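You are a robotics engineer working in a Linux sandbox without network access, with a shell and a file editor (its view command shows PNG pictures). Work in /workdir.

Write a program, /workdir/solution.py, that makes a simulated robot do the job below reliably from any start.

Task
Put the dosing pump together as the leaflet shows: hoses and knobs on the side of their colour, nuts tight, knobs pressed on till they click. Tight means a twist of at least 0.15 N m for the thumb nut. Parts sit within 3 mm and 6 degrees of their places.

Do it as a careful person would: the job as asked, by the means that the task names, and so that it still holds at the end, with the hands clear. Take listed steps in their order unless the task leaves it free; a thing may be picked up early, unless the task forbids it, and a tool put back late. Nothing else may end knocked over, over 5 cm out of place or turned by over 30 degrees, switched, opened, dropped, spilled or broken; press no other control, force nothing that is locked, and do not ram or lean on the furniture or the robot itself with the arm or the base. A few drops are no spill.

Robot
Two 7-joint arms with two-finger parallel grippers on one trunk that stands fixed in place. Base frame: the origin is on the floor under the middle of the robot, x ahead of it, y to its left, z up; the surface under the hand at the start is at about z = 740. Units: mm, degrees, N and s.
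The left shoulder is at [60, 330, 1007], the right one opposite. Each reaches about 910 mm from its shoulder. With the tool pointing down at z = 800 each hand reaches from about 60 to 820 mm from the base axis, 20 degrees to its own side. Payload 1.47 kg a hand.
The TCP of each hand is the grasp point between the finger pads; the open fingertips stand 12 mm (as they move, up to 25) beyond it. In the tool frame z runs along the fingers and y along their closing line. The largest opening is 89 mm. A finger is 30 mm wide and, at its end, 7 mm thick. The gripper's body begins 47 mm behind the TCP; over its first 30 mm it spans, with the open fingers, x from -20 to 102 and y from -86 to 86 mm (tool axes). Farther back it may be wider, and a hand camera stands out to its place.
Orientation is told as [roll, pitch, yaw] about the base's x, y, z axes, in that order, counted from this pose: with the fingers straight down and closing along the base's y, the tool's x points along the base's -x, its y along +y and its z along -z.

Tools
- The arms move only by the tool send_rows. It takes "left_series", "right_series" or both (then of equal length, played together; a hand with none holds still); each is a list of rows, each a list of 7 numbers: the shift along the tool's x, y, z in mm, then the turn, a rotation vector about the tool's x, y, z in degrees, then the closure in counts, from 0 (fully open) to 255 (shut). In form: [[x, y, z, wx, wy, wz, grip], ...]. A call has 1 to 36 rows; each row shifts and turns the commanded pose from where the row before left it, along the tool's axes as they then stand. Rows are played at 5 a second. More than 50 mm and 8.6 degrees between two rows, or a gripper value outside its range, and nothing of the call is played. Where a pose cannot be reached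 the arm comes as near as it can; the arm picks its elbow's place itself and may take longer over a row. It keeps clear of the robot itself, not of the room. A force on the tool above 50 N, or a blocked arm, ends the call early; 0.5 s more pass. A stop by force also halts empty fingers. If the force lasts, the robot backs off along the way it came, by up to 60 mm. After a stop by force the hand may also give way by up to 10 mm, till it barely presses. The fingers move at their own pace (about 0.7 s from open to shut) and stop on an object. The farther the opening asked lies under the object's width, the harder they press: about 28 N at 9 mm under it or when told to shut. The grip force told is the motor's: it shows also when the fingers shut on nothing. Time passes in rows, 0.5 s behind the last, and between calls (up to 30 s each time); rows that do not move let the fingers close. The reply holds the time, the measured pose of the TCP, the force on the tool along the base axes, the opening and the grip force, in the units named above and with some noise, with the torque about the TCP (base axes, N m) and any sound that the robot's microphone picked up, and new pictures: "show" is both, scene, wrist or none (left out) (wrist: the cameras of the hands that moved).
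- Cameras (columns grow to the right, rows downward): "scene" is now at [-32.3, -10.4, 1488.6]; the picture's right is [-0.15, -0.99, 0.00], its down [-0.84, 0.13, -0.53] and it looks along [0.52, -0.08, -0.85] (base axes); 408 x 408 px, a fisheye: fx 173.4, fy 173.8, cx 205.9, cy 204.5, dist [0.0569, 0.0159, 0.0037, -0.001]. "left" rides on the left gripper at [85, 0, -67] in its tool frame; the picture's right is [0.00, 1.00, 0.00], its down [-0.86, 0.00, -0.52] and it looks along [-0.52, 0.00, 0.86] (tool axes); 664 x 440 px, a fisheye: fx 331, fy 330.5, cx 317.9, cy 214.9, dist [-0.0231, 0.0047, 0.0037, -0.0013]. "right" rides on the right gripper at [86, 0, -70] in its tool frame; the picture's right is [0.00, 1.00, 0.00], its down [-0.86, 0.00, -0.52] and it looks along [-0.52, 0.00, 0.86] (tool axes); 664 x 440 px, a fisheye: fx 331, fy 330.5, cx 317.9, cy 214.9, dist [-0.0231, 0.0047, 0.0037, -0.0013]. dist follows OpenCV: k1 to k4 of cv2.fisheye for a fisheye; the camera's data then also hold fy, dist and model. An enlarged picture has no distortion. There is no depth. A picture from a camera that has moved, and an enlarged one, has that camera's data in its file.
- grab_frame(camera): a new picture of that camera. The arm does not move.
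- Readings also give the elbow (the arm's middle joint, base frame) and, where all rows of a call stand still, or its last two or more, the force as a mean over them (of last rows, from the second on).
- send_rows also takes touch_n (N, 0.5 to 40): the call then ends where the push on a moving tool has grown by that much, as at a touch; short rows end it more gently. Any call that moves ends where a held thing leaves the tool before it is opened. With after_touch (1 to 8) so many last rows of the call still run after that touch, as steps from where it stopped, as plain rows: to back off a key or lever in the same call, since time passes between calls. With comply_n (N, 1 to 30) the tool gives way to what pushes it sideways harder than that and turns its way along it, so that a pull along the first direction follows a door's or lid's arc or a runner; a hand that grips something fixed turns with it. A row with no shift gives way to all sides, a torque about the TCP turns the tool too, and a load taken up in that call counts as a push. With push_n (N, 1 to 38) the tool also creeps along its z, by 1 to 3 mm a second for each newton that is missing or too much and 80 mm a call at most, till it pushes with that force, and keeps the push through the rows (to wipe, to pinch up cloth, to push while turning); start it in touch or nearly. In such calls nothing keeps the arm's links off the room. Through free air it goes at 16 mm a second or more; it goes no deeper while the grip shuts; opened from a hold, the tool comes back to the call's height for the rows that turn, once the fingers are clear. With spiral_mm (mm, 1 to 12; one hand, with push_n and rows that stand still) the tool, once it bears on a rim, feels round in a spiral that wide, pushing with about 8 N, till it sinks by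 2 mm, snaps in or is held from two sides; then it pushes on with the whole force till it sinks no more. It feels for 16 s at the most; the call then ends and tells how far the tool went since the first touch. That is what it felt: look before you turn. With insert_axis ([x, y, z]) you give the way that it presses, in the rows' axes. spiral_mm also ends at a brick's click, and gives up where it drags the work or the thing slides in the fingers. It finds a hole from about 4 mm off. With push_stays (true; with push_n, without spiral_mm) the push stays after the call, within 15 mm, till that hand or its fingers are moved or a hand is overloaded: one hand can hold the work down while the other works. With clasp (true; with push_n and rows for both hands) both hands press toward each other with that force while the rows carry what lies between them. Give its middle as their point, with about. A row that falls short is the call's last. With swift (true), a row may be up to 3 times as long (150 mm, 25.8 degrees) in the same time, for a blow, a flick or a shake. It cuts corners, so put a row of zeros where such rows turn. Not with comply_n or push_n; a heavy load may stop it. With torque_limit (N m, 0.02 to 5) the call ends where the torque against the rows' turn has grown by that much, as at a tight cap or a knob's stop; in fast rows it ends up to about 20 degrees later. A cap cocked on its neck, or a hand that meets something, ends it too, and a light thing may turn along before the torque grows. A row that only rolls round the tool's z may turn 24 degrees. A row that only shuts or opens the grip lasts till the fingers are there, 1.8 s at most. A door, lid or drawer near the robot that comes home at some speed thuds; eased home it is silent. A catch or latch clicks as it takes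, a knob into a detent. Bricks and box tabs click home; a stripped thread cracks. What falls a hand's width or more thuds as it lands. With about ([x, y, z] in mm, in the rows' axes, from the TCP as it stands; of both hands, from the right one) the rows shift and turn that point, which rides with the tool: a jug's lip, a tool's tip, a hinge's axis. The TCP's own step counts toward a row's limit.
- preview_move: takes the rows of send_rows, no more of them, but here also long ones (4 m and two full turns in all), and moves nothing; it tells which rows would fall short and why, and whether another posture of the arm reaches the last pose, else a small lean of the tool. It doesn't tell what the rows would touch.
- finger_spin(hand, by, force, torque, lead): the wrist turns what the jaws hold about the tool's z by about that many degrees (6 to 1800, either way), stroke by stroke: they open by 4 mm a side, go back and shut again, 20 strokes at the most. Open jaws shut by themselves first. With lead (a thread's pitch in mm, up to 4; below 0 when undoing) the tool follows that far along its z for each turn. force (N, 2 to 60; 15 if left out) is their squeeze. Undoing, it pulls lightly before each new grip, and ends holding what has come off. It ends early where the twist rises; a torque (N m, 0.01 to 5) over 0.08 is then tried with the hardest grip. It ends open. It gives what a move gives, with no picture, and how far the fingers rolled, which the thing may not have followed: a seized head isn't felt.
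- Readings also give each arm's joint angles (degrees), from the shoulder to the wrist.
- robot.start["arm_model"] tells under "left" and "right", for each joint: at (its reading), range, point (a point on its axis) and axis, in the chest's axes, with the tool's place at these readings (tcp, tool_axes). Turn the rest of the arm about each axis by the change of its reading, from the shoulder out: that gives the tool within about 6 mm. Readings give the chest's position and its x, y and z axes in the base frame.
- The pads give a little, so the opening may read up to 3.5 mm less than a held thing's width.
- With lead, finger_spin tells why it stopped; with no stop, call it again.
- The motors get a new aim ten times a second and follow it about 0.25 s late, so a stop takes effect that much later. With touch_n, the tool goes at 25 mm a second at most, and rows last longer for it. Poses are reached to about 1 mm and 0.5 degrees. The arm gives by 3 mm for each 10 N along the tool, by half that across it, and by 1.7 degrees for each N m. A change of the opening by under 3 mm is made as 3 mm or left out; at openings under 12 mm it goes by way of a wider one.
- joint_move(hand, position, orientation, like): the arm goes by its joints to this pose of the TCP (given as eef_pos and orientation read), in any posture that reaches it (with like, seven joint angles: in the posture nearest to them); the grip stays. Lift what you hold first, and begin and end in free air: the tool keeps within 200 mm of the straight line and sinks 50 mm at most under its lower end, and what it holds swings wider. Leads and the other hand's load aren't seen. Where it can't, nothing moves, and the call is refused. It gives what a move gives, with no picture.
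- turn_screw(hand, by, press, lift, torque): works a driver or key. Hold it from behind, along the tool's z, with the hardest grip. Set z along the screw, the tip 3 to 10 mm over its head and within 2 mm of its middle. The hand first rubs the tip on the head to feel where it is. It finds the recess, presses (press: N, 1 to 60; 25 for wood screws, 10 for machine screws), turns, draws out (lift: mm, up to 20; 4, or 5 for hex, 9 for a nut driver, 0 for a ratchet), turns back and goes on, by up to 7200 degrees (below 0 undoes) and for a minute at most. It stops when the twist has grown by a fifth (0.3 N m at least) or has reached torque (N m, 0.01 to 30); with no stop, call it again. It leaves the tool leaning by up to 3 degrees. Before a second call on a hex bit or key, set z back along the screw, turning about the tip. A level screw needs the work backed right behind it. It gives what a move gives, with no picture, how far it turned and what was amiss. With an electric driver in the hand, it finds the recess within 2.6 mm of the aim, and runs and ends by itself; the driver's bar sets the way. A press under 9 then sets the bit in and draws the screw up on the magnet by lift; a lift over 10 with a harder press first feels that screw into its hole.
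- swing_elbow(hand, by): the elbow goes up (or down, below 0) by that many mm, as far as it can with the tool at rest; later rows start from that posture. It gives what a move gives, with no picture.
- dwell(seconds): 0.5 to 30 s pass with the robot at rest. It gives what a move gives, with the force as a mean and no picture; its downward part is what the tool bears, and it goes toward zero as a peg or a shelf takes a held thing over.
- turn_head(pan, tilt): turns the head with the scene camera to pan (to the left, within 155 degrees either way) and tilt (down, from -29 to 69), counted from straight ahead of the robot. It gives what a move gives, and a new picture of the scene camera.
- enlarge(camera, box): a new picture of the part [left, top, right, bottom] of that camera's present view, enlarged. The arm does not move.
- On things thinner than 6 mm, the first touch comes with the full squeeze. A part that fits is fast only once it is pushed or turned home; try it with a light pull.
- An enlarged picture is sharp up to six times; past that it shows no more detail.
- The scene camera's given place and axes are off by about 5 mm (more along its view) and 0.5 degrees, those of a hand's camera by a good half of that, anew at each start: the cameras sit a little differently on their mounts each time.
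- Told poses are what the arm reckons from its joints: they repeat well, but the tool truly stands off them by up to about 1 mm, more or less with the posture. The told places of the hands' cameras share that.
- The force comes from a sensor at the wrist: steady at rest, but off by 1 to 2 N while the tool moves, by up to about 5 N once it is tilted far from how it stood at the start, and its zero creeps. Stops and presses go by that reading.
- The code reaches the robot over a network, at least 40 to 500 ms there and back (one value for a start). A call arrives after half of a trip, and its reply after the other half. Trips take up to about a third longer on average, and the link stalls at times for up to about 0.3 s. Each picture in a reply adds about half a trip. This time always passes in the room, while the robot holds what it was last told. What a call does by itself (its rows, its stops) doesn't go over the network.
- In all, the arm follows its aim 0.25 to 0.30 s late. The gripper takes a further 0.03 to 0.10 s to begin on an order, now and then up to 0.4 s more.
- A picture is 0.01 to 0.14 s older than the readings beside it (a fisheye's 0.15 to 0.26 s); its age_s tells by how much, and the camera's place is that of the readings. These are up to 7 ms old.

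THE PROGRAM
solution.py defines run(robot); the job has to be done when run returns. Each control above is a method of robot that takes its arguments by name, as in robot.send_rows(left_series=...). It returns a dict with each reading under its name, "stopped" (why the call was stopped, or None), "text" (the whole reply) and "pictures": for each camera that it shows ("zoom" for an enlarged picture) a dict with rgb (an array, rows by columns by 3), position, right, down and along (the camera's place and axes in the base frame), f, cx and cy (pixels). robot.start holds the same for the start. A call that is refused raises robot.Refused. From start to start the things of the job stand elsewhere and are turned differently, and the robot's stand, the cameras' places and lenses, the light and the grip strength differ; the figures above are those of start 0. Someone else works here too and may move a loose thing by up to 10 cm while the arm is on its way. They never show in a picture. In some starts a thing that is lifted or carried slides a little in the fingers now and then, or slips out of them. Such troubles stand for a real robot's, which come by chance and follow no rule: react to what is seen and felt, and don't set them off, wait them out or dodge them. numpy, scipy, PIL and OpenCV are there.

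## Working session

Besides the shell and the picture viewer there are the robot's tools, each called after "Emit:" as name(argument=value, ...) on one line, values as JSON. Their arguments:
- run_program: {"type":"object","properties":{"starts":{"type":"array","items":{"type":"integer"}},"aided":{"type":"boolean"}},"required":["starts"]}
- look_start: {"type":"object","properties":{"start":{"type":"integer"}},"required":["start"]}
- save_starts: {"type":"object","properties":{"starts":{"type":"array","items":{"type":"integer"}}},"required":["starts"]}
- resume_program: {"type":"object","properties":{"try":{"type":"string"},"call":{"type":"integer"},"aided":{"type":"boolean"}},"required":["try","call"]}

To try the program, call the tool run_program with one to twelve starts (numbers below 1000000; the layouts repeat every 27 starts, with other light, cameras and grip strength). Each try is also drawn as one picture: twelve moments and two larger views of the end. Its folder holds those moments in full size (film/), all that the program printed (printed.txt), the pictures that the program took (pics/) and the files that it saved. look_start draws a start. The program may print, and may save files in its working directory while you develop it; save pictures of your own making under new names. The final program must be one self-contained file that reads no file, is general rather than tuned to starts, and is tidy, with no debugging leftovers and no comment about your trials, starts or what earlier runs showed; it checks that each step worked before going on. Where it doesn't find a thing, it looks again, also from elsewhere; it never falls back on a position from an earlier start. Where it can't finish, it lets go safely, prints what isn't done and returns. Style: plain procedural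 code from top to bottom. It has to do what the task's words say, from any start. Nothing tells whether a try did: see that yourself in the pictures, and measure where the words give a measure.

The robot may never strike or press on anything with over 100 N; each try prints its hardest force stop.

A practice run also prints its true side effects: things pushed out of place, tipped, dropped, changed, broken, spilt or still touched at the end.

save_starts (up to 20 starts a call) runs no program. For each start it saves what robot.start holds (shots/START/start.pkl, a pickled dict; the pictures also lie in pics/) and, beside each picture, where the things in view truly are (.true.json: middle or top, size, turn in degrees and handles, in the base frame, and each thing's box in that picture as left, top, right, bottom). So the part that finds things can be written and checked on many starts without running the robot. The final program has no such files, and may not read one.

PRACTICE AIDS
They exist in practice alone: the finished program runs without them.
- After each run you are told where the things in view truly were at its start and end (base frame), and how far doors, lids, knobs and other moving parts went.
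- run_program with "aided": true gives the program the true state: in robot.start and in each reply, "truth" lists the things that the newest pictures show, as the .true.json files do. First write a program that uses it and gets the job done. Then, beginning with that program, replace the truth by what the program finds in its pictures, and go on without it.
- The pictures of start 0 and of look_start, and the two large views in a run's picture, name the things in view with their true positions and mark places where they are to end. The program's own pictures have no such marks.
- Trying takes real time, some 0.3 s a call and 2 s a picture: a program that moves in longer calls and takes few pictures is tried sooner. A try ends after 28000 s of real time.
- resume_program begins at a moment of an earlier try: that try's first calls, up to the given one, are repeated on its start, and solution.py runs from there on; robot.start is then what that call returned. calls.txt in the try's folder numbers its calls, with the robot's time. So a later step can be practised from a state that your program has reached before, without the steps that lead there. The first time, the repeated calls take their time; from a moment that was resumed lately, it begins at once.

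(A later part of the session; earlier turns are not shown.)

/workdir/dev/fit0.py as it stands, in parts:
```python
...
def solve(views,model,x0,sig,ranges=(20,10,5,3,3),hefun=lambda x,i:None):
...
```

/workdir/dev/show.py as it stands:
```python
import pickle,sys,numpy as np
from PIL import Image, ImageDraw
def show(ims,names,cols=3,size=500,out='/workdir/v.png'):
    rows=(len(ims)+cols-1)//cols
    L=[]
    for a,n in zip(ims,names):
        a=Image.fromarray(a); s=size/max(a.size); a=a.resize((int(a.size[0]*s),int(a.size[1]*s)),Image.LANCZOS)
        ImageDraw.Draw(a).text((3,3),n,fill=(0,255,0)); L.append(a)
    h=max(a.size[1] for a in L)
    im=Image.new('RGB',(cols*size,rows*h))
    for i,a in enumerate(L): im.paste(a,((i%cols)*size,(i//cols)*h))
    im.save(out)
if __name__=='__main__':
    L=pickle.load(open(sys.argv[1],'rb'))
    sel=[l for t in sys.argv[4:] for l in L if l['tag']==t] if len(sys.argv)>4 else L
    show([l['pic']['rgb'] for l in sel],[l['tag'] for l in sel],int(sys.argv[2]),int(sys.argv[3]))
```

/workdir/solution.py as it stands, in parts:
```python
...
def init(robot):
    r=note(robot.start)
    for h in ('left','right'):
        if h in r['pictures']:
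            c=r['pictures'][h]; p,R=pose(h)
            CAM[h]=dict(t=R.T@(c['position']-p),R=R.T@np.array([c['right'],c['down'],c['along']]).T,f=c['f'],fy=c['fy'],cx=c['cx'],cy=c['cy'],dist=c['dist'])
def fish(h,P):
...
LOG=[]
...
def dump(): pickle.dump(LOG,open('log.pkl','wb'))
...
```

```bash
mkdir -p /workdir/src; cd /workdir; cat > src/a_head.py <<'E'
"""Assembles the twin dosing pump: rotors, rollers, hoses, covers, thumb nuts, knobs.

Poses are 4 x 4 matrices in the base frame (mm). A part's frame has its origin in the middle of
its underside; the pump's frame has its origin in the middle of its deck, with x toward the blue
side and y toward the pump heads. Things are found by colour and then measured by fitting the
outline of their shape to enlarged pictures of the hand cameras.
"""
from types import SimpleNamespace

import cv2
import numpy as np
from scipy.ndimage import gaussian_filter1d, map_coordinates
from scipy.spatial.transform import Rotation

HANDS = ("left", "right")
TABLE = 740.0
TRAY = TABLE + 4
DECK = TABLE + 52
TRAVEL_Z = 935.0
MAX_STRETCH = 640.0
MAX_TWIST = 160.0
FINGERS_DOWN = np.diag([-1.0, 1.0, -1.0, 1.0])

job = SimpleNamespace()


class Trouble(Exception):
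    """A step did not work out; the text says how."""


# ---------------------------------------------------------------- poses

def shift(x=0.0, y=0.0, z=0.0):
    pose = np.eye(4)
    pose[:3, 3] = x, y, z
    return pose


def turn(x=0.0, y=0.0, z=0.0):
    pose = np.eye(4)
    pose[:3, :3] = Rotation.from_rotvec([x, y, z], degrees=True).as_matrix()
    return pose


def nudge(six):
    return shift(*six[:3]) @ turn(*six[3:])


def inverse(pose):
    return np.linalg.inv(pose)


def apply(pose, points):
    return np.asarray(points, float) @ pose[:3, :3].T + pose[:3, 3]


def rotvec(pose):
    return Rotation.from_matrix(pose[:3, :3]).as_rotvec(degrees=True)


def heading(vector):
    return np.degrees(np.arctan2(vector[1], vector[0]))


def wrap(angle):
    return (angle + 180.0) % 360.0 - 180.0


def lean(pose):
    return np.degrees(np.arccos(np.clip(pose[2, 2], -1, 1)))


def level(pose):
    """The upright pose at the same place and with the same heading."""
    return shift(*pose[:3, 3]) @ turn(z=heading(pose[:3, 0]))


def raised(pose, by):
    return shift(z=by) @ pose


E
cat > src/b_shapes.py <<'E'
# ---------------------------------------------------------------- shapes
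# A shape is a list of convex solids: (corners, colour, layer). A solid hides the outline of
# those on its own or a lower layer; one without a colour only hides.

def box(x0, x1, y0, y1, z0, z1):
    return np.array([[x, y, z] for x in (x0, x1) for y in (y0, y1) for z in (z0, z1)], float)


def lathe(profile, x=0.0, y=0.0, sides=40):
    a = np.arange(sides) * 2 * np.pi / sides
    return np.vstack([np.c_[x + r * np.cos(a), y + r * np.sin(a), np.full(sides, z)] for r, z in profile])


def placed(shape, pose):
    return [(apply(pose, corners), colour, layer) for corners, colour, layer in shape]


def as_cover(shape):
    return [(corners, None, 9) for corners, colour, layer in shape]


def head_shape(colour):
    shape = [(box(-34.4, 34.4, -48.4, -46.6, 0, 5.7), colour, 0), (box(-34.4, 34.4, -33.4, -31.6, 0, 5.7), colour, 0),
             (box(-34.4, -32.6, -48.4, -31.6, 0, 5.7), colour, 0), (box(32.6, 34.4, -48.4, -31.6, 0, 5.7), colour, 0),
             (box(-35, -32.1, -29.8, 0, 0, 9.5), "dark", 0), (box(32.1, 35, -29.8, 0, 0, 9.5), "dark", 0),
             (box(-3, 3, -6, 6, 0, 18), None, 1), (lathe([(2.8, 20), (2.8, 51), (1.8, 52)], sides=16), "edge", 1)]
    arc = np.linspace(0, np.pi, 17)
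    for pair in zip(arc, arc[1:]):
        corners = [[r * np.cos(a), r * np.sin(a), z] for r in (32.1, 35) for a in pair for z in (0, 9.5)]
        shape.append((np.array(corners), "dark", 0))
    return shape


SIDE = {"yellow": -1, "blue": 1}
HEAD = {colour: shift(60 * side, 30, 0) for colour, side in SIDE.items()}
SOCKET = {colour: shift(60 * side, -10, 0) for colour, side in SIDE.items()}
KNOB_SHAFT = {colour: shift(27 * side, -62, 0) for colour, side in SIDE.items()}


def pump_shape():
    shape = []
    for colour, side in SIDE.items():
        shape += placed(head_shape(colour), HEAD[colour])
        shape += placed([(lathe([(3, 0), (3, 9.8), (2, 10.8)], sides=16), "edge", 1)], KNOB_SHAFT[colour])
        shape.append((box(48 * side, 106 * side, -72, -56, 0, 0), colour, 0))
    return shape


def part_shape(kind, colour=None):
    if kind == "rotor":
        shape = [(lathe([(21.5, 0), (21.5, 3)], sides=64), "red", 0), (box(-6, 6, -9, 9, 3, 23.8), "red", 0),
                 (box(-3.4, 3.4, -6.4, 6.4, 23.8, 23.8), "dark", 1)]
        for x in (-14, 14):
            shape += [(lathe([(2.5, 3), (2.5, 17)], x, sides=12), None, 0),
                      (lathe([(2.5, 17), (1.5, 18)], x, sides=20), "steel", 1)]
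        return shape
    if kind == "roller":
        return [(lathe([(7.5, 0), (7.5, 17.4), (7, 17.9)]), "white", 0), (lathe([(2.95, 16.7)]), "dark", 1)]
    if kind == "hose":
        barbs = [(box(x - 4, x + 4, -20, -6, 8, 16), None, 0) for x in (-27, 27)]
        return [(box(-32.5, 32.5, -6, 6, 0, 24), colour, 0)] + barbs
    if kind == "cover":
        arc = np.linspace(0, np.pi, 33)
        rim = np.vstack([np.c_[38.5 * np.cos(arc), 38.5 * np.sin(arc)], [[-38.5, -29], [38.5, -29]]])
        plate = np.vstack([np.c_[rim, np.full(len(rim), z)] for z in (27.5, 29.5)])
        return [(plate, "clear", 0), (lathe([(10, 29.5), (10, 41.5), (9.5, 42)]), "black", 1)]
    if kind == "nut":
        return [(lathe([(12, 0), (12, 12.4), (11.5, 12.9)]), "black", 0), (lathe([(3.3, 12.4)]), "dark", 1)]
    return [(lathe([(11, 0), (11, 16.5), (9.5, 18)]), colour, 0)]


def finger_length(opening):
    """How far the fingertips stand beyond the TCP."""
    return float(np.interp(opening, [0, 20, 30, 47, 68, 89], [24.8, 25.0, 24.6, 23.2, 19.4, 12.2]))


def finger_shape(opening):
    tip, half = finger_length(opening), opening / 2
    shape = [(box(-20, 32, -45, 45, -70, -47), None, 9)]
    for side in (-1, 1):
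        pad = box(-15.5, 15.5, half * side, (half + 8) * side, tip - 30, tip)
        root = box(-15.5, 15.5, half * side, (half + 22) * side, tip - 60, tip - 30)
        shape.append((np.vstack([pad, root]), None, 9))
    return shape


E
cat > src/c_motion.py <<'E'
# ---------------------------------------------------------------- moving

def call(tool, **arguments):
    reply = getattr(job.robot, tool)(**arguments)
    if "left_eef_pos" in reply:
        job.reply = reply
    return reply


def reading(hand, name):
    return np.array(job.reply[f"{hand}_{name}"], float)


def tool_pose(hand):
    pose = shift(*reading(hand, "eef_pos"))
    pose[:3, :3] = Rotation.from_euler("xyz", reading(hand, "orientation"), degrees=True).as_matrix()
    return pose @ FINGERS_DOWN


def arm_figures(hand, pose):
    """The distance from the shoulder to the wrist, and the last joint's angle, at this tool pose."""
    x, y, z = apply(inverse(pose), job.shoulder[hand]) + [0, 0, 247]
    return np.hypot(np.hypot(x, y) - 76, z), heading([-x, -y])


def reaches(hand, pose, spare=0.0):
    stretch, twist = arm_figures(hand, pose)
    return 230 < stretch < MAX_STRETCH - spare and abs(twist) < MAX_TWIST


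def within_reach(hand, pose):
    """The pose, drawn toward the shoulder as far as it takes to reach it."""
    inward = job.shoulder[hand][:2] - pose[:2, 3]
    while arm_figures(hand, pose)[0] > MAX_STRETCH - 5:
        pose = shift(*(4 * inward / np.linalg.norm(inward))) @ pose
    return pose


def plain_posture(hand, pose):
    """Joint angles for the pose with the elbow upright."""
    wrist = apply(pose, [0, 0, -247]) - job.shoulder[hand]
    out, up = np.hypot(*wrist[:2]) - 76, wrist[2]
    span = min(np.hypot(out, up), 645)
    upper, fore = 297.7, 351.2
    at_shoulder = np.degrees(np.arccos((upper ** 2 + span ** 2 - fore ** 2) / (2 * upper * span)))
    at_elbow = np.degrees(np.arccos((upper ** 2 + fore ** 2 - span ** 2) / (2 * upper * fore)))
    second = heading([up, out]) - at_shoulder - 10.2
    fourth = 202.9 - at_elbow
    mirror = 1 if hand == "right" else -1
    angles = [mirror * heading(wrist), second, 0, fourth, 0, 180 - second - fourth, -mirror * arm_figures(hand, pose)[1]]
    return [float(a) for a in angles]


def jump(hand, pose):
    """Moves through free air by the joints, into the plain posture."""
    angles = Rotation.from_matrix((pose @ FINGERS_DOWN)[:3, :3]).as_euler("xyz", degrees=True)
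    reply = call("joint_move", hand=hand, position=pose[:3, 3].tolist(), orientation=angles.tolist(),
                 like=plain_posture(hand, pose))
    job.aim[hand] = pose
    return reply


def send(hand, rows, **options):
    rows = [[float(v) for v in row] + [job.closure[hand]] for row in rows]
    return call("send_rows", **{f"{hand}_series": rows}, **options)


def line(hand, pose, step=30.0, settle=0, **options):
    """Moves the tool straight to the pose, by `step` mm a row; tells whether it got there unstopped."""
    start = job.aim[hand]
    change = inverse(start) @ pose
    way, spin = change[:3, 3], rotvec(change)
    count = int(np.ceil(max(np.linalg.norm(way) / step, np.linalg.norm(spin) / 8, 1)))
    rows = [[*(way @ turn(*spin * i / count)[:3, :3] / count), *spin / count] for i in range(count)]
    rows += [[0] * 6] * settle
    for first in range(0, len(rows), 36):
        if send(hand, rows[first:first + 36], **options)["stopped"]:
            done = (inverse(start) @ tool_pose(hand))[:3, 3] @ way / max(way @ way, 1e-9)
            job.aim[hand] = start @ shift(*way * done) @ turn(*spin * done)
            return False
    job.aim[hand] = pose
    return True


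def closure_for(opening):
    return int(np.clip(round((88.8 - opening) / 0.3484), 0, 255))


def set_fingers(hand, opening):
    job.closure[hand] = closure_for(opening)
    send(hand, [[0] * 6])
    return float(reading(hand, "opening"))


def rise(hand):
    """Takes the tool up to the height at which it travels."""
    pose = job.aim[hand]
    if pose[2, 3] < TRAVEL_Z - 15:
        line(hand, within_reach(hand, raised(pose, TRAVEL_Z - pose[2, 3])))


def travel(hand, pose):
    """Goes over everything to a pose that has free air above it."""
    rise(hand)
    above = within_reach(hand, raised(pose, max(TRAVEL_Z - pose[2, 3], 0)))
    jump(hand, above)
    line(hand, pose, step=25, settle=2)


E
cat > src/d_vision.py <<'E'
# ---------------------------------------------------------------- cameras

def camera_pose(picture):
    pose = shift(*picture["position"])
    axes = np.array([picture["right"], picture["down"], picture["along"]]).T
    pose[:3, :3] = Rotation.from_matrix(axes).as_matrix()
    return pose


def project(lens, points):
    """The pixels of points given in the camera's frame."""
    x, y, z = np.moveaxis(points, -1, 0)
    if "dist" not in lens:
        z = np.maximum(z, 1.0)
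        return np.stack([lens["cx"] + lens["f"] * x / z, lens["cy"] + lens["f"] * y / z], -1)
    radius = np.maximum(np.hypot(x, y), 1e-9)
    angle = np.arctan2(radius, z)
    scale = angle * np.polyval([*lens["dist"][::-1], 1], angle ** 2) / radius
    return np.stack([lens["cx"] + lens["f"] * scale * x, lens["cy"] + lens["fy"] * scale * y], -1)


def make_view(camera, picture):
    view = SimpleNamespace(camera=camera, lens=picture, told=camera_pose(picture), planes={}, covers=[])
    view.rgb = picture["rgb"].astype(np.float32) * job.balance[camera]
    if camera in HANDS:
        view.tool = view.told @ inverse(job.mount[camera])
        view.covers = placed(finger_shape(float(reading(camera, "opening"))), view.tool)
    return view


def eye(view):
    return view.told @ job.mount_error[view.camera]


def zoom(hand, points, margin=6.0):
    """An enlarged picture of the hand's camera that takes in the points."""
    lens = job.lens[hand]
    seen = apply(inverse(tool_pose(hand) @ job.mount[hand] @ job.mount_error[hand]), points)
    pixels = project(lens, seen)
    height, width = lens["rgb"].shape[:2]
    half = np.ptp(pixels, axis=0).max() / 2 + margin * lens["f"] / np.linalg.norm(seen, axis=1).min()
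    half = int(np.clip(half, width / 12, height / 2))
    x, y = np.clip((pixels.min(0) + pixels.max(0)) / 2, half, [width - half, height - half]).astype(int).tolist()
    reply = call("enlarge", camera=hand, box=[x - half, y - half, x + half, y + half])
    return make_view(hand, reply["pictures"]["zoom"])


def corners_of(shape, pose):
    return apply(pose, np.vstack([solid[0] for solid in shape]))


# ---------------------------------------------------------------- fitting outlines

def colour_plane(view, colour):
    """A picture in which things of this colour are bright."""
    if colour not in view.planes:
        red, green, blue = cv2.split(cv2.GaussianBlur(view.rgb, (0, 0), 1.0))
        grey = (red + green + blue) / 3
        view.planes[colour] = {
            "blue": blue - red, "yellow": red - blue, "red": red - 2 * green, "steel": blue - 0.6 * red,
            "white": blue, "dark": -grey, "edge": grey, "clear": blue - 0.6 * red,
            "black": -grey - 2 * np.abs(red - blue)}[colour]
    return view.planes[colour]


def outline(view, shape, pose, gap=5.0):
    """Points on the visible outline: in the shape's frame, with their outward normals in the picture."""
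    to_camera = inverse(eye(view))
    hulls = []
    for corners, colour, layer in placed(shape, to_camera @ pose) + placed(view.covers, to_camera):
        if corners[:, 2].min() < 5:
            continue
        pixels = project(view.lens, corners)
        order = cv2.convexHull(pixels.astype(np.float32), returnPoints=False)[:, 0]
        sides = np.roll(pixels[order], -1, 0) - pixels[order]
        lengths = np.linalg.norm(sides, axis=1) + 1e-9
        normals = sides[:, ::-1] * [1, -1] / lengths[:, None]
        hulls.append((corners[order], pixels[order], lengths, normals, colour, layer))
    size = np.array(view.rgb.shape[1::-1])
    found = []
    for index, (corners, pixels, lengths, normals, colour, layer) in enumerate(hulls):
        if colour is None:
            continue
        ends = np.r_[0, np.cumsum(lengths)]
        along = np.arange(gap / 2, ends[-1], gap)
        side = np.searchsorted(ends, along, "right") - 1
        share = ((along - ends[side]) / lengths[side])[:, None]
        points = corners[side] * (1 - share) + np.roll(corners, -1, 0)[side] * share
        outside = project(view.lens, points) + 3 * normals[side]
        keep = np.all((outside > 10) & (outside < size - 10), axis=1)
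        for other, (_, rim, _, facing, _, its_layer) in enumerate(hulls):
            if other != index and its_layer >= layer and keep.any():
                keep &= (outside @ facing.T - (rim * facing).sum(1)).max(1) > (0.5 if its_layer < 9 else 4)
        if keep.any():
            found.append((apply(inverse(to_camera @ pose), points[keep]), normals[side][keep], colour))
    return found


def edge_offsets(view, colour, pixels, normals, span):
    """How far along each normal the strongest edge of the colour lies (NaN where there is none)."""
    steps = np.arange(-span - 1, span + 1.01, 0.5)
    places = pixels[:, None] + steps[:, None] * normals[:, None]
    profile = map_coordinates(colour_plane(view, colour), [places[..., 1], places[..., 0]], order=1, mode="nearest")
    slope = -2 * gaussian_filter1d(profile, 1.5, axis=1, order=1, mode="nearest")
    if colour == "edge":
        slope = np.abs(slope)
    best = slope[:, 1:-1].argmax(1) + 1
    before, peak, after = (slope[np.arange(len(best)), best + i] for i in (-1, 0, 1))
    offsets = steps[best] + np.clip((before - after) / np.minimum(before - 2 * peak + after, -1e-6), -2, 2) / 4
    return np.where((peak > 1.0) & (np.abs(offsets) < span), offsets, np.nan)


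def match_edges(view, shape, pose, reach):
    """Outline points, their normals, and the pixels of the edges found within `reach` mm of them."""
    to_camera = inverse(eye(view)) @ pose
    matches = [(np.zeros((0, 3)), np.zeros((0, 2)), np.zeros((0, 2)))]
    for points, normals, colour in outline(view, shape, pose):
        seen = apply(to_camera, points)
        pixels = project(view.lens, seen)
        span = max(3.0, round(reach * view.lens["f"] / seen[:, 2].mean()))
        matches.append((points, normals, pixels + edge_offsets(view, colour, pixels, normals, span)[:, None] * normals))
    return [np.concatenate(column) for column in zip(*matches)]


def misses(view, matches, pose, mount_change=np.eye(4)):
    points, normals, edges = matches
    pixels = project(view.lens, apply(inverse(eye(view) @ mount_change) @ pose, points))
    return ((pixels - edges) * normals).sum(1)


def robust_solve(errors, values, spread, softness):
    """Gauss-Newton with a Cauchy loss; `spread` is how far each value may be expected from zero."""
    free = np.flatnonzero(spread)
    for _ in range(4):
        now = errors(values)
        valid = np.isfinite(now)
        slopes = np.array([errors(values + 1e-3 * np.eye(len(values))[i]) - now for i in free]).T[valid] / 1e-3
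        weighted = slopes.T / (1 + (now[valid] / softness) ** 2)
        prior = 1 / spread[free] ** 2
        values[free] -= np.linalg.solve(weighted @ slopes + np.diag(prior), weighted @ now[valid] + prior * values[free])
    return values


def fit(view, shape, guess, spread, reach=3.0, frame=np.eye(4)):
    """The pose near `guess` at which the shape's outline lies on the picture's edges, and the
    share of the outline that does. `spread` (mm, degrees) is along the axes of `guess @ frame`."""
    def pose_at(values):
        return guess @ frame @ nudge(values) @ inverse(frame)

    values = np.zeros(6)
    for share in (1, 0.6, 0.3, 0.15, 0):
        matches = match_edges(view, shape, pose_at(values), reach * share)
        if len(matches[0]) < 20:
            return guess, 0.0
        values = robust_solve(lambda v: misses(view, matches, pose_at(v)), values, np.array(spread, float), 0.6 + 4 * share)
    return pose_at(values), float(np.mean(np.abs(misses(view, matches, pose_at(values))) < 1.2))


E
cat > dev/e5.py <<'E'
import pickle
def begin(robot):
    job.robot=robot; job.reply=robot.start
    job.lens=robot.start['pictures']
    job.shoulder={h:np.array(robot.start['chest position'])+np.array(robot.start['arm_model'][h]['point'][0])@np.array(robot.start['chest axes']) for h in HANDS}
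    job.aim={h:tool_pose(h) for h in HANDS}
    job.closure={h:0 for h in HANDS}
    job.mount={h:inverse(tool_pose(h))@camera_pose(job.lens[h]) for h in HANDS}
    job.mount_error={c:np.eye(4) for c in job.lens}
    job.balance={c:np.ones(3,np.float32) for c in job.lens}
def down(h,p,tw):
    a=heading(np.array(p)-job.shoulder[h]); return shift(*p)@turn(z=a+180+tw)@FINGERS_DOWN
def run(robot):
    begin(robot); LOG=[]
    t=[t for t in robot.start['truth'] if t['name']=='dosing pump'][0]
    P=shift(*t['centre'])@turn(z=t['yaw'])
    def J(h,T):
        t0=job.reply['clock']; r=jump(h,T); print(h,np.round(T[:3,3],1),'like',np.round(plain_posture(h,T)),'got',r[h+'_joint angles'],r[h+'_eef_pos'],r[h+'_orientation'],r['stopped'],round(r['clock']-t0,1))
    for h in HANDS: J(h,down(h,[330,480 if h=='left' else -480,1000],0))
    for h in HANDS:
        for dz,dx,tw in ((900,0,0),(900,0,-70),(900,0,-140),(900,0,70),(900,0,140),(900,-60,0),(960,-60,0),(880,-120,30)):
            T=within_reach(h,down(h,[P[0,3]+dx,P[1,3],dz],tw)); J(h,T)
            r=call('dwell',seconds=.5); print('   ',r[h+'_eef_pos'],r[h+'_orientation'])
            v=zoom(h,corners_of(pump_shape(),P)); LOG.append(dict(tag=f'{h}{dz},{dx},{tw}',pic=v.lens,hand=h,tool=tool_pose(h),reply={k:x for k,x in job.reply.items() if k!='pictures'}))
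        J(h,down(h,[330,480 if h=='left' else -480,1000],0))
    pickle.dump(LOG,open('log.pkl','wb')); pickle.dump(robot.start,open('start.pkl','wb'))
E
cat src/[a-d]_*.py dev/e5.py > solution.py
```

```text
(no output)
```

Emit:
run_program(starts=[5], aided=true)

```text
start 5: the program ran to its end; ended at 85 s after 52 calls; force stops 0; side effects: none; picture: runs/009_start5/film.png
truly, at the start (base frame, mm): dosing pump middle [544.0, -37.0, 792.0], turned -6.0 degrees; pump rotor middle [513.0, 230.0, 756.0], turned -92.0 degrees; pump roller middle [495.0, 295.0, 753.0], turned -92.0 degrees; pump roller middle [545.0, 294.0, 753.0], turned -92.0 degrees; yellow pump hose middle [630.0, 241.0, 755.0], turned -92.0 degrees; pump cover middle [637.0, 356.0, 765.0], turned -92.0 degrees; pump rotor middle [515.0, -200.0, 756.0], turned -90.0 degrees; pump roller middle [495.0, -265.0, 753.0], turned -90.0 degrees; pump roller middle [545.0, -265.0, 753.0], turned -90.0 degrees; blue pump hose middle [632.0, -215.0, 755.0], turned -90.0 degrees; pump cover middle [635.0, -330.0, 765.0], turned -90.0 degrees; thumb nut middle [501.0, 345.0, 750.0], turned -92.0 degrees; yellow speed knob middle [538.0, 394.0, 753.0], turned -92.0 degrees; thumb nut middle [500.0, -315.0, 750.0], turned -90.0 degrees; blue speed knob middle [535.0, -365.0, 753.0], turned -90.0 degrees; brown rinse aid tray middle [580.0, -275.0, 746.0], turned -90.0 degrees
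truly, at the end (base frame, mm): dosing pump middle [544.0, -37.0, 792.0], turned -6.0 degrees; pump rotor middle [513.0, 230.0, 756.0], turned -92.0 degrees; pump roller middle [495.0, 295.0, 753.0], turned -92.0 degrees; pump roller middle [545.0, 294.0, 753.0], turned -92.0 degrees; yellow pump hose middle [630.0, 241.0, 755.0], turned -92.0 degrees; pump cover middle [637.0, 356.0, 765.0], turned -92.0 degrees; pump rotor middle [515.0, -200.0, 756.0], turned -90.0 degrees; pump roller middle [495.0, -265.0, 753.0], turned -90.0 degrees; pump roller middle [545.0, -265.0, 753.0], turned -90.0 degrees; blue pump hose middle [632.0, -215.0, 755.0], turned -90.0 degrees; pump cover middle [635.0, -330.0, 765.0], turned -90.0 degrees; thumb nut middle [501.0, 345.0, 750.0], turned -92.0 degrees; yellow speed knob middle [538.0, 394.0, 753.0], turned -92.0 degrees; thumb nut middle [500.0, -315.0, 750.0], turned -90.0 degrees; blue speed knob middle [535.0, -365.0, 753.0], turned -90.0 degrees; spray rose middle [540.0, -605.0, 754.0], turned -90.0 degrees
4, -0.9, 57.8, 0.4] [483.7, -36.9, 900.3] [0.0, 0.2, 138.9] None 4.2
    [483.7, -37.0, 900.2] [0.0, 0.1, 139.0]
left [484. -37. 960.] like [41. 18.  0. 95.  0. 67. -0.] got [38.6, 17.6, 2.6, 95.6, -0.8, 66.6, 0.4] [484.1, -36.8, 959.9] [0.0, 0.2, 139.0] None 1.7
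    [484.1, -36.8, 959.6] [0.0, 0.1, 139.0]
left [424. -37. 880.] like [ 45.  14.   0. 114.   0.  52.  30.] got [43.7, 14.6, 1.5, 113.5, -0.5, 52.2, 30.3] [424.1, -36.8, 880.3] [-0.1, -0.2, 164.8] None 2.0
    [424.2, -36.7, 880.3] [-0.1, -0.3, 164.7]
left [ 330.  480. 1000.] like [-29. -33.   0. 142.   0.  72.  -0.] got [-28.2, -33.2, -0.8, 141.6, -0.3, 71.6, 0.1] [330.0, 480.0, 999.7] [0.1, 0.0, -151.2] None 3.6
right [544. -37. 900.] like [ 31.  22.   0. 100.   0.  59.  -0.] got [30.6, 21.8, 0.8, 99.7, -0.5, 58.4, 0.4] [544.3, -36.0, 899.5] [0.1, 0.1, -148.8] None 2.2
    [544.2, -37.2, 899.8] [0.1, 0.1, -148.8]
right [544. -37. 900.] like [ 31.  22.   0. 100.   0.  59.  70.] got [31.8, 21.8, -0.7, 99.7, 0.2, 58.5, 70.1] [544.2, -37.3, 899.9] [0.0, 0.1, 140.9] None 2.8
    [544.1, -37.1, 899.8] [0.0, 0.1, 141.0]
right [544. -37. 900.] like [ 31.  22.   0. 100.   0.  59. 140.] got [32.7, 21.7, -1.8, 99.8, 0.8, 58.5, 139.6] [543.8, -37.1, 900.1] [0.0, 0.0, 71.1] None 2.8
    [543.8, -37.1, 900.2] [0.0, 0.0, 71.2]
right [544. -37. 900.] like [ 31.  22.   0. 100.   0.  59. -70.] got [29.8, 21.8, 1.6, 99.7, -0.8, 58.4, -69.3] [544.2, -36.8, 900.2] [0.1, 0.0, -79.0] None 5.5
    [544.2, -36.9, 900.0] [0.1, 0.0, -79.0]
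right [544. -37. 900.] like [  31.   22.    0.  100.    0.   59. -140.] got [29.1, 21.7, 2.4, 99.8, -1.0, 58.4, -139.4] [544.0, -37.0, 899.9] [0.1, 0.0, -8.7] None 2.8
    [544.0, -37.2, 899.9] [0.1, 0.0, -8.9]
right [484. -37. 900.] like [ 35.  13.   0. 113.   0.  55.   0.] got [36.1, 12.7, -1.5, 112.7, 0.3, 54.7, -0.3] [484.1, -36.8, 899.7] [0.1, 0.0, -145.2] None 4.3
    [484.2, -36.8, 899.8] [0.1, 0.0, -145.1]
right [484. -37. 960.] like [ 35.   9.   0. 107.   0.  64.   0.] got [35.7, 8.9, -1.1, 107.3, 0.1, 63.7, -0.3] [483.8, -36.9, 960.1] [0.1, 0.1, -145.1] None 1.7
    [483.9, -36.9, 959.7] [0.1, 0.0, -145.1]
right [424. -37. 880.] like [ 39.   6.   0. 125.   0.  49. -30.] got [35.8, 5.8, 3.2, 125.3, -0.5, 48.9, -29.7] [423.3, -36.7, 879.9] [0.1, 0.0, -111.0] None 2.2
    [423.7, -36.8, 880.1] [0.1, 0.0, -111.1]
right [ 330. -480. 1000.] like [-29. -33.   0. 142.   0.  72.   0.] got [-28.2, -33.2, -0.8, 141.5, -0.4, 71.8, 0.4] [329.8, -480.4, 1000.3] [-0.1, -0.1, 150.8] None 2.7
```

```bash
cd /workdir; d=$(ls -d runs/* | tail -1); head -20 $d/printed.txt | cut -c1-250; python3 dev/show.py $d/log.pkl 4 400
```

```text
left [ 330.  480. 1000.] like [-29. -33.   0. 142.   0.  72.  -0.] got [-27.1, -33.3, -1.8, 141.7, -0.7, 71.5, 0.6] [330.2, 480.2, 999.4] [0.3, 0.1, -151.0] None 4.0
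right [ 330. -480. 1000.] like [-29. -33.   0. 142.   0.  72.   0.] got [-28.1, -33.2, -0.9, 141.4, -0.4, 71.8, 0.2] [329.7, -480.3, 1000.3] [-0.1, -0.1, 151.1] None 3.8
left [544. -37. 900.] like [37. 30.  0. 87.  0. 63. -0.] got [36.5, 29.9, 0.7, 87.4, -0.3, 62.9, 0.1] [543.7, -36.0, 900.2] [0.1, -0.2, 142.9] None 3.1
    [543.7, -36.1, 900.2] [0.1, -0.2, 142.9]
left [544. -37. 900.] like [ 37.  30.   0.  87.   0.  63. -70.] got [34.5, 30.0, 3.5, 87.2, -2.1, 62.9, -68.5] [544.0, -37.2, 900.3] [0.0, -0.2, 73.0] None 3.6
    [544.0, -37.1, 900.3] [0.0, -0.2, 73.0]
left [544. -37. 900.] like [  37.   30.    0.   87.    0.   63. -140.] got [35.6, 29.8, 2.0, 87.7, -1.2, 62.5, -139.4] [543.8, -36.6, 899.9] [0.0, -0.1, 2.7] None 2.8
    [543.8, -36.8, 900.0] [0.0, -0.1, 2.8]
left [544. -37. 900.] like [37. 30.  0. 87.  0. 63. 70.] got [37.3, 29.9, -0.3, 87.3, 0.3, 62.8, 69.6] [544.0, -37.0, 899.8] [0.0, -0.1, -147.4] None 5.6
    [544.0, -37.1, 900.0] [0.0, -0.1, -147.4]
left [544. -37. 900.] like [ 37.  30.   0.  87.   0.  63. 140.] got [38.5, 29.8, -1.7, 87.4, 1.1, 62.7, 139.4] [543.6, -37.5, 900.6] [-0.1, -0.1, -77.2] None 2.8
    [543.6, -37.4, 900.6] [-0.1, -0.1, -77.3]
left [484. -37. 900.] like [ 41.  21.   0. 101.   0.  58.  -0.] got [38.8, 20.6, 2.3, 101.4, -0.9, 57.8, 0.4] [483.7, -36.9, 900.3] [0.0, 0.2, 138.9] None 4.2
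    [483.7, -37.0, 900.2] [0.0, 0.1, 139.0]
left [484. -37. 960.] like [41. 18.  0. 95.  0. 67. -0.] got [38.6, 17.6, 2.6, 95.6, -0.8, 66.6, 0.4] [484.1, -36.8, 959.9] [0.0, 0.2, 139.0] None 1.7
    [484.1, -36.8, 959.6] [0.0, 0.1, 139.0]
left [424. -37. 880.] like [ 45.  14.   0. 114.   0.  52.  30.] got [43.7, 14.6, 1.5, 113.5, -0.5, 52.2, 30.3] [424.1, -36.8, 880.3] [-0.1, -0.2, 164.8] None 2.0
    [424.2, -36.7, 880.3] [-0.1, -0.3, 164.7]
left [ 330.  480. 1000.] like [-29. -33.   0. 142.   0.  72.  -0.] got [-28.2, -33.2, -0.8, 141.6, -0.3, 71.6, 0.1] [330.0, 480.0, 999.7] [0.1, 0.0, -151.2] None 3.6
right [544. -37. 900.] like [ 31.  22.   0. 100.   0.  59.  -0.] got [30.6, 21.8, 0.8, 99.7, -0.5, 58.4, 0.4] [544.3, -36.0, 899.5] [0.1, 0.1, -148.8] None 2.2
```

View /workdir/v.png

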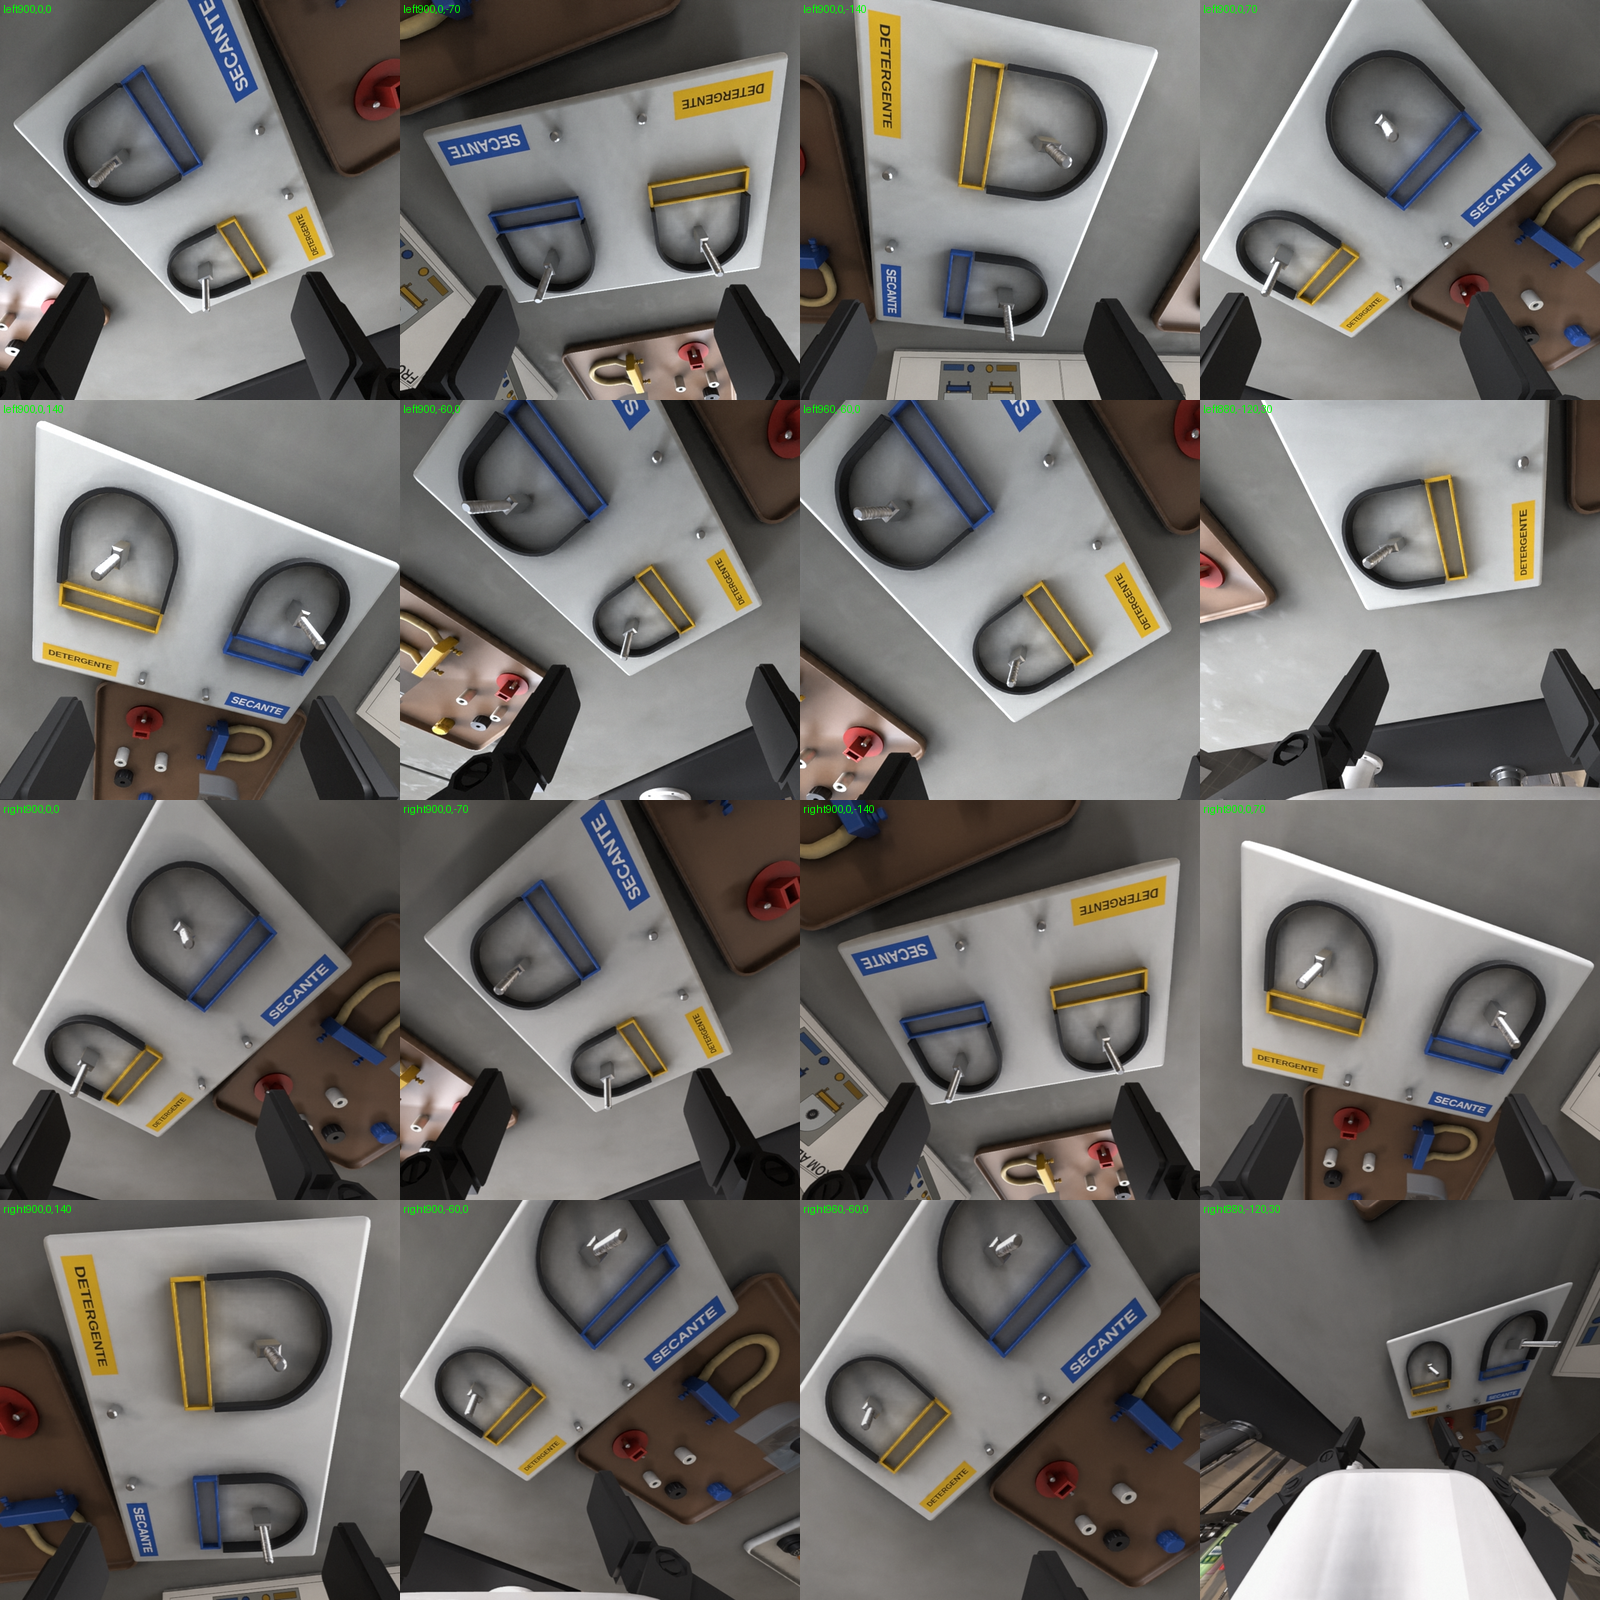

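```bash
cd /workdir; cat > dev/lib.py <<'E'
import glob,pickle,sys,time
sys.path.insert(0,'/workdir/dev')
for f in sorted(glob.glob('/workdir/src/[a-y]_*.py')): exec(compile(open(f).read(),f,'exec'))
from show import show
def overlay(view,items,gain=None):
    rgb=view.rgb; gain=gain or min(3,200/np.percentile(rgb,97))
    im=np.clip(rgb*gain,0,255).astype(np.uint8).copy()
    for shape,pose in items:
        for pts,n,c in outline(view,shape,pose):
            for p in project(view.lens,apply(inverse(eye(view))@pose,pts)):
                cv2.circle(im,tuple((p*16).astype(int)),14,(0,255,0),-1,cv2.LINE_AA,4)
    return im
def six(T): return np.round(np.r_[T[:3,3],rotvec(T)],2)
np.set_printoptions(suppress=True,linewidth=200)
E
cat > dev/c1.py <<'E'
from lib import *
d='/workdir/runs/009_start5/'
exec(open('/workdir/dev/e5.py').read())
begin(SimpleNamespace(start=pickle.load(open(d+'start.pkl','rb'))))
L=pickle.load(open(d+'log.pkl','rb')); S=pump_shape()
P0=shift(544,-37,792)@turn(z=-6)
ims=[]
for h in HANDS:
    V=[];PP=[]
    for l in L:
        if l['hand']!=h: continue
        job.reply=l['reply']; v=make_view(h,l['pic']); t=time.time()
        P,q=fit(v,S,P0,[5,5,5,.3,.3,2],6); P,q=fit(v,S,P,[5,5,5,1,1,2],1); print(l['tag'],six(P),round(q,2),round(time.time()-t,2)); V.append(v); PP.append(P)
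    from scipy.optimize import least_squares
    for sel in ([0,1,2,3,4],[0,2,4],[0,1,3],[0,1,2,3,4,5,6]):
        def res(x,ii=sel,prior=True):
            E=nudge(x[:6]); Pw=P0@nudge(x[6:]); o=[]
            for i in ii:
                Pi=V[i].tool@E@inverse(V[i].tool)@PP[i]; D=inverse(Pw)@Pi; o.append(np.r_[D[:3,3]/.15,rotvec(D)/.07])
            return np.concatenate(o+([x[:6]/[2,2,2,.3,.3,.3],x[8:11]/[.5,.1,.1]] if prior else []))
        x=least_squares(res,np.zeros(12)).x
        print(h,sel,'err(tool frame)',np.round(x[:6],2),'pump',np.round(x[6:],2))
    print(np.round(res(x,range(7),False).reshape(-1,6)*[.15,.15,.15,.07,.07,.07],2))
    ims+=[overlay(V[i],[(S,PP[i])]+[([(c,'edge',0) for c,_,_ in V[i].covers],np.eye(4))][:0]) for i in (0,2)]
show(ims,list('abcd'),2,664)
E
cd dev; python3 c1.py
```

```text
left900,0,0 [547.89 -37.19 797.58  -0.13  -0.14  -6.42] 0.81 0.41
left900,0,-70 [545.62 -40.93 797.36  -0.33  -0.32  -6.41] 0.8 0.4
left900,0,-140 [541.92 -40.15 797.71  -0.6   -0.02  -6.41] 0.89 0.4
left900,0,70 [545.15 -34.52 797.45   0.24   0.36  -6.42] 0.86 0.41
left900,0,140 [541.37 -36.07 797.29  -0.18   0.43  -6.41] 0.9 0.43
left900,-60,0 [547.57 -37.73 797.72  -0.17  -0.16  -6.43] 0.75 0.41
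left960,-60,0 [547.85 -37.41 797.74  -0.19  -0.13  -6.41] 0.77 0.41
left880,-120,30 [547.22 -36.67 797.69  -0.1   -0.08  -6.37] 0.92 0.27
left [0, 1, 2, 3, 4] err(tool frame) [-2.37  1.71  5.15 -0.37 -0.05  0.01] pump [ 0.35 -0.75  0.32 -0.19  0.05 -0.42]
left [0, 2, 4] err(tool frame) [-2.28  1.92  5.19 -0.3  -0.07 -0.  ] pump [ 0.39 -0.68  0.32 -0.23  0.03 -0.41]
left [0, 1, 3] err(tool frame) [-2.39  1.69  5.13 -0.37 -0.08  0.01] pump [ 0.33 -0.7   0.32 -0.2   0.09 -0.43]
left [0, 1, 2, 3, 4, 5, 6] err(tool frame) [-2.32  1.78  5.14 -0.32 -0.07 -0.04] pump [ 0.33 -0.76  0.31 -0.25  0.06 -0.37]
[[ 0.22  0.24  0.13 -0.11  0.02 -0.  ]
 [-0.15 -0.12 -0.11  0.06 -0.1   0.01]
 [ 0.    0.11  0.24 -0.03 -0.14  0.  ]
 [ 0.09 -0.03 -0.01  0.17  0.17 -0.  ]
 [-0.04 -0.17 -0.18  0.08  0.03  0.01]
 [-0.06 -0.07 -0.02 -0.14  0.01 -0.02]
 [-0.07  0.04 -0.01 -0.16  0.04  0.  ]]
right900,0,0 [541.24 -35.78 789.28   0.16  -0.25  -6.25] 0.88 0.35
right900,0,-70 [543.91 -33.64 789.34  -0.65  -0.16  -6.28] 0.84 0.38
right900,0,-140 [546.6  -35.39 789.43  -0.52   0.16  -6.23] 0.79 0.35
right900,0,70 [542.3  -38.84 789.41   0.28   0.1   -6.26] 0.9 0.35
right900,0,140 [545.34 -38.91 789.07  -0.01   0.31  -6.25] 0.91 0.36
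right900,-60,0 [541.33 -36.15 789.66   0.11  -0.19  -6.28] 0.88 0.32
right960,-60,0 [541.8  -35.87 789.3    0.1   -0.22  -6.27] 0.89 0.35
right880,-120,30 [541.56 -37.89 789.22   0.2   -0.26  -6.1 ] 0.9 0.38
right [0, 1, 2, 3, 4] err(tool frame) [ 2.63  2.26 -2.51  0.07 -0.39  0.  ] pump [-0.09  0.46 -0.16 -0.14  0.03 -0.26]
right [0, 2, 4] err(tool frame) [ 2.56  2.11 -2.56  0.   -0.36  0.  ] pump [-0.13  0.45 -0.16 -0.08  0.02 -0.25]
right [0, 1, 3] err(tool frame) [ 2.83  2.35 -2.47  0.11 -0.46 -0.  ] pump [-0.01  0.45 -0.15 -0.15  0.12 -0.26]
right [0, 1, 2, 3, 4, 5, 6] err(tool frame) [ 2.58  2.17 -2.56  0.04 -0.38 -0.18] pump [-0.05  0.45 -0.16 -0.13  0.05 -0.08]
[[-0.09 -0.07  0.03  0.1   0.04  0.01]
 [ 0.02  0.12  0.08 -0.27  0.04 -0.02]
 [ 0.02  0.08  0.17 -0.04 -0.05  0.03]
 [ 0.01 -0.08  0.15  0.03 -0.01 -0.  ]
 [-0.17 -0.03 -0.18  0.04 -0.11  0.  ]
 [ 0.05 -0.06  0.05  0.04  0.07 -0.02]
 [ 0.16  0.04 -0.31  0.03  0.05 -0.01]]
```

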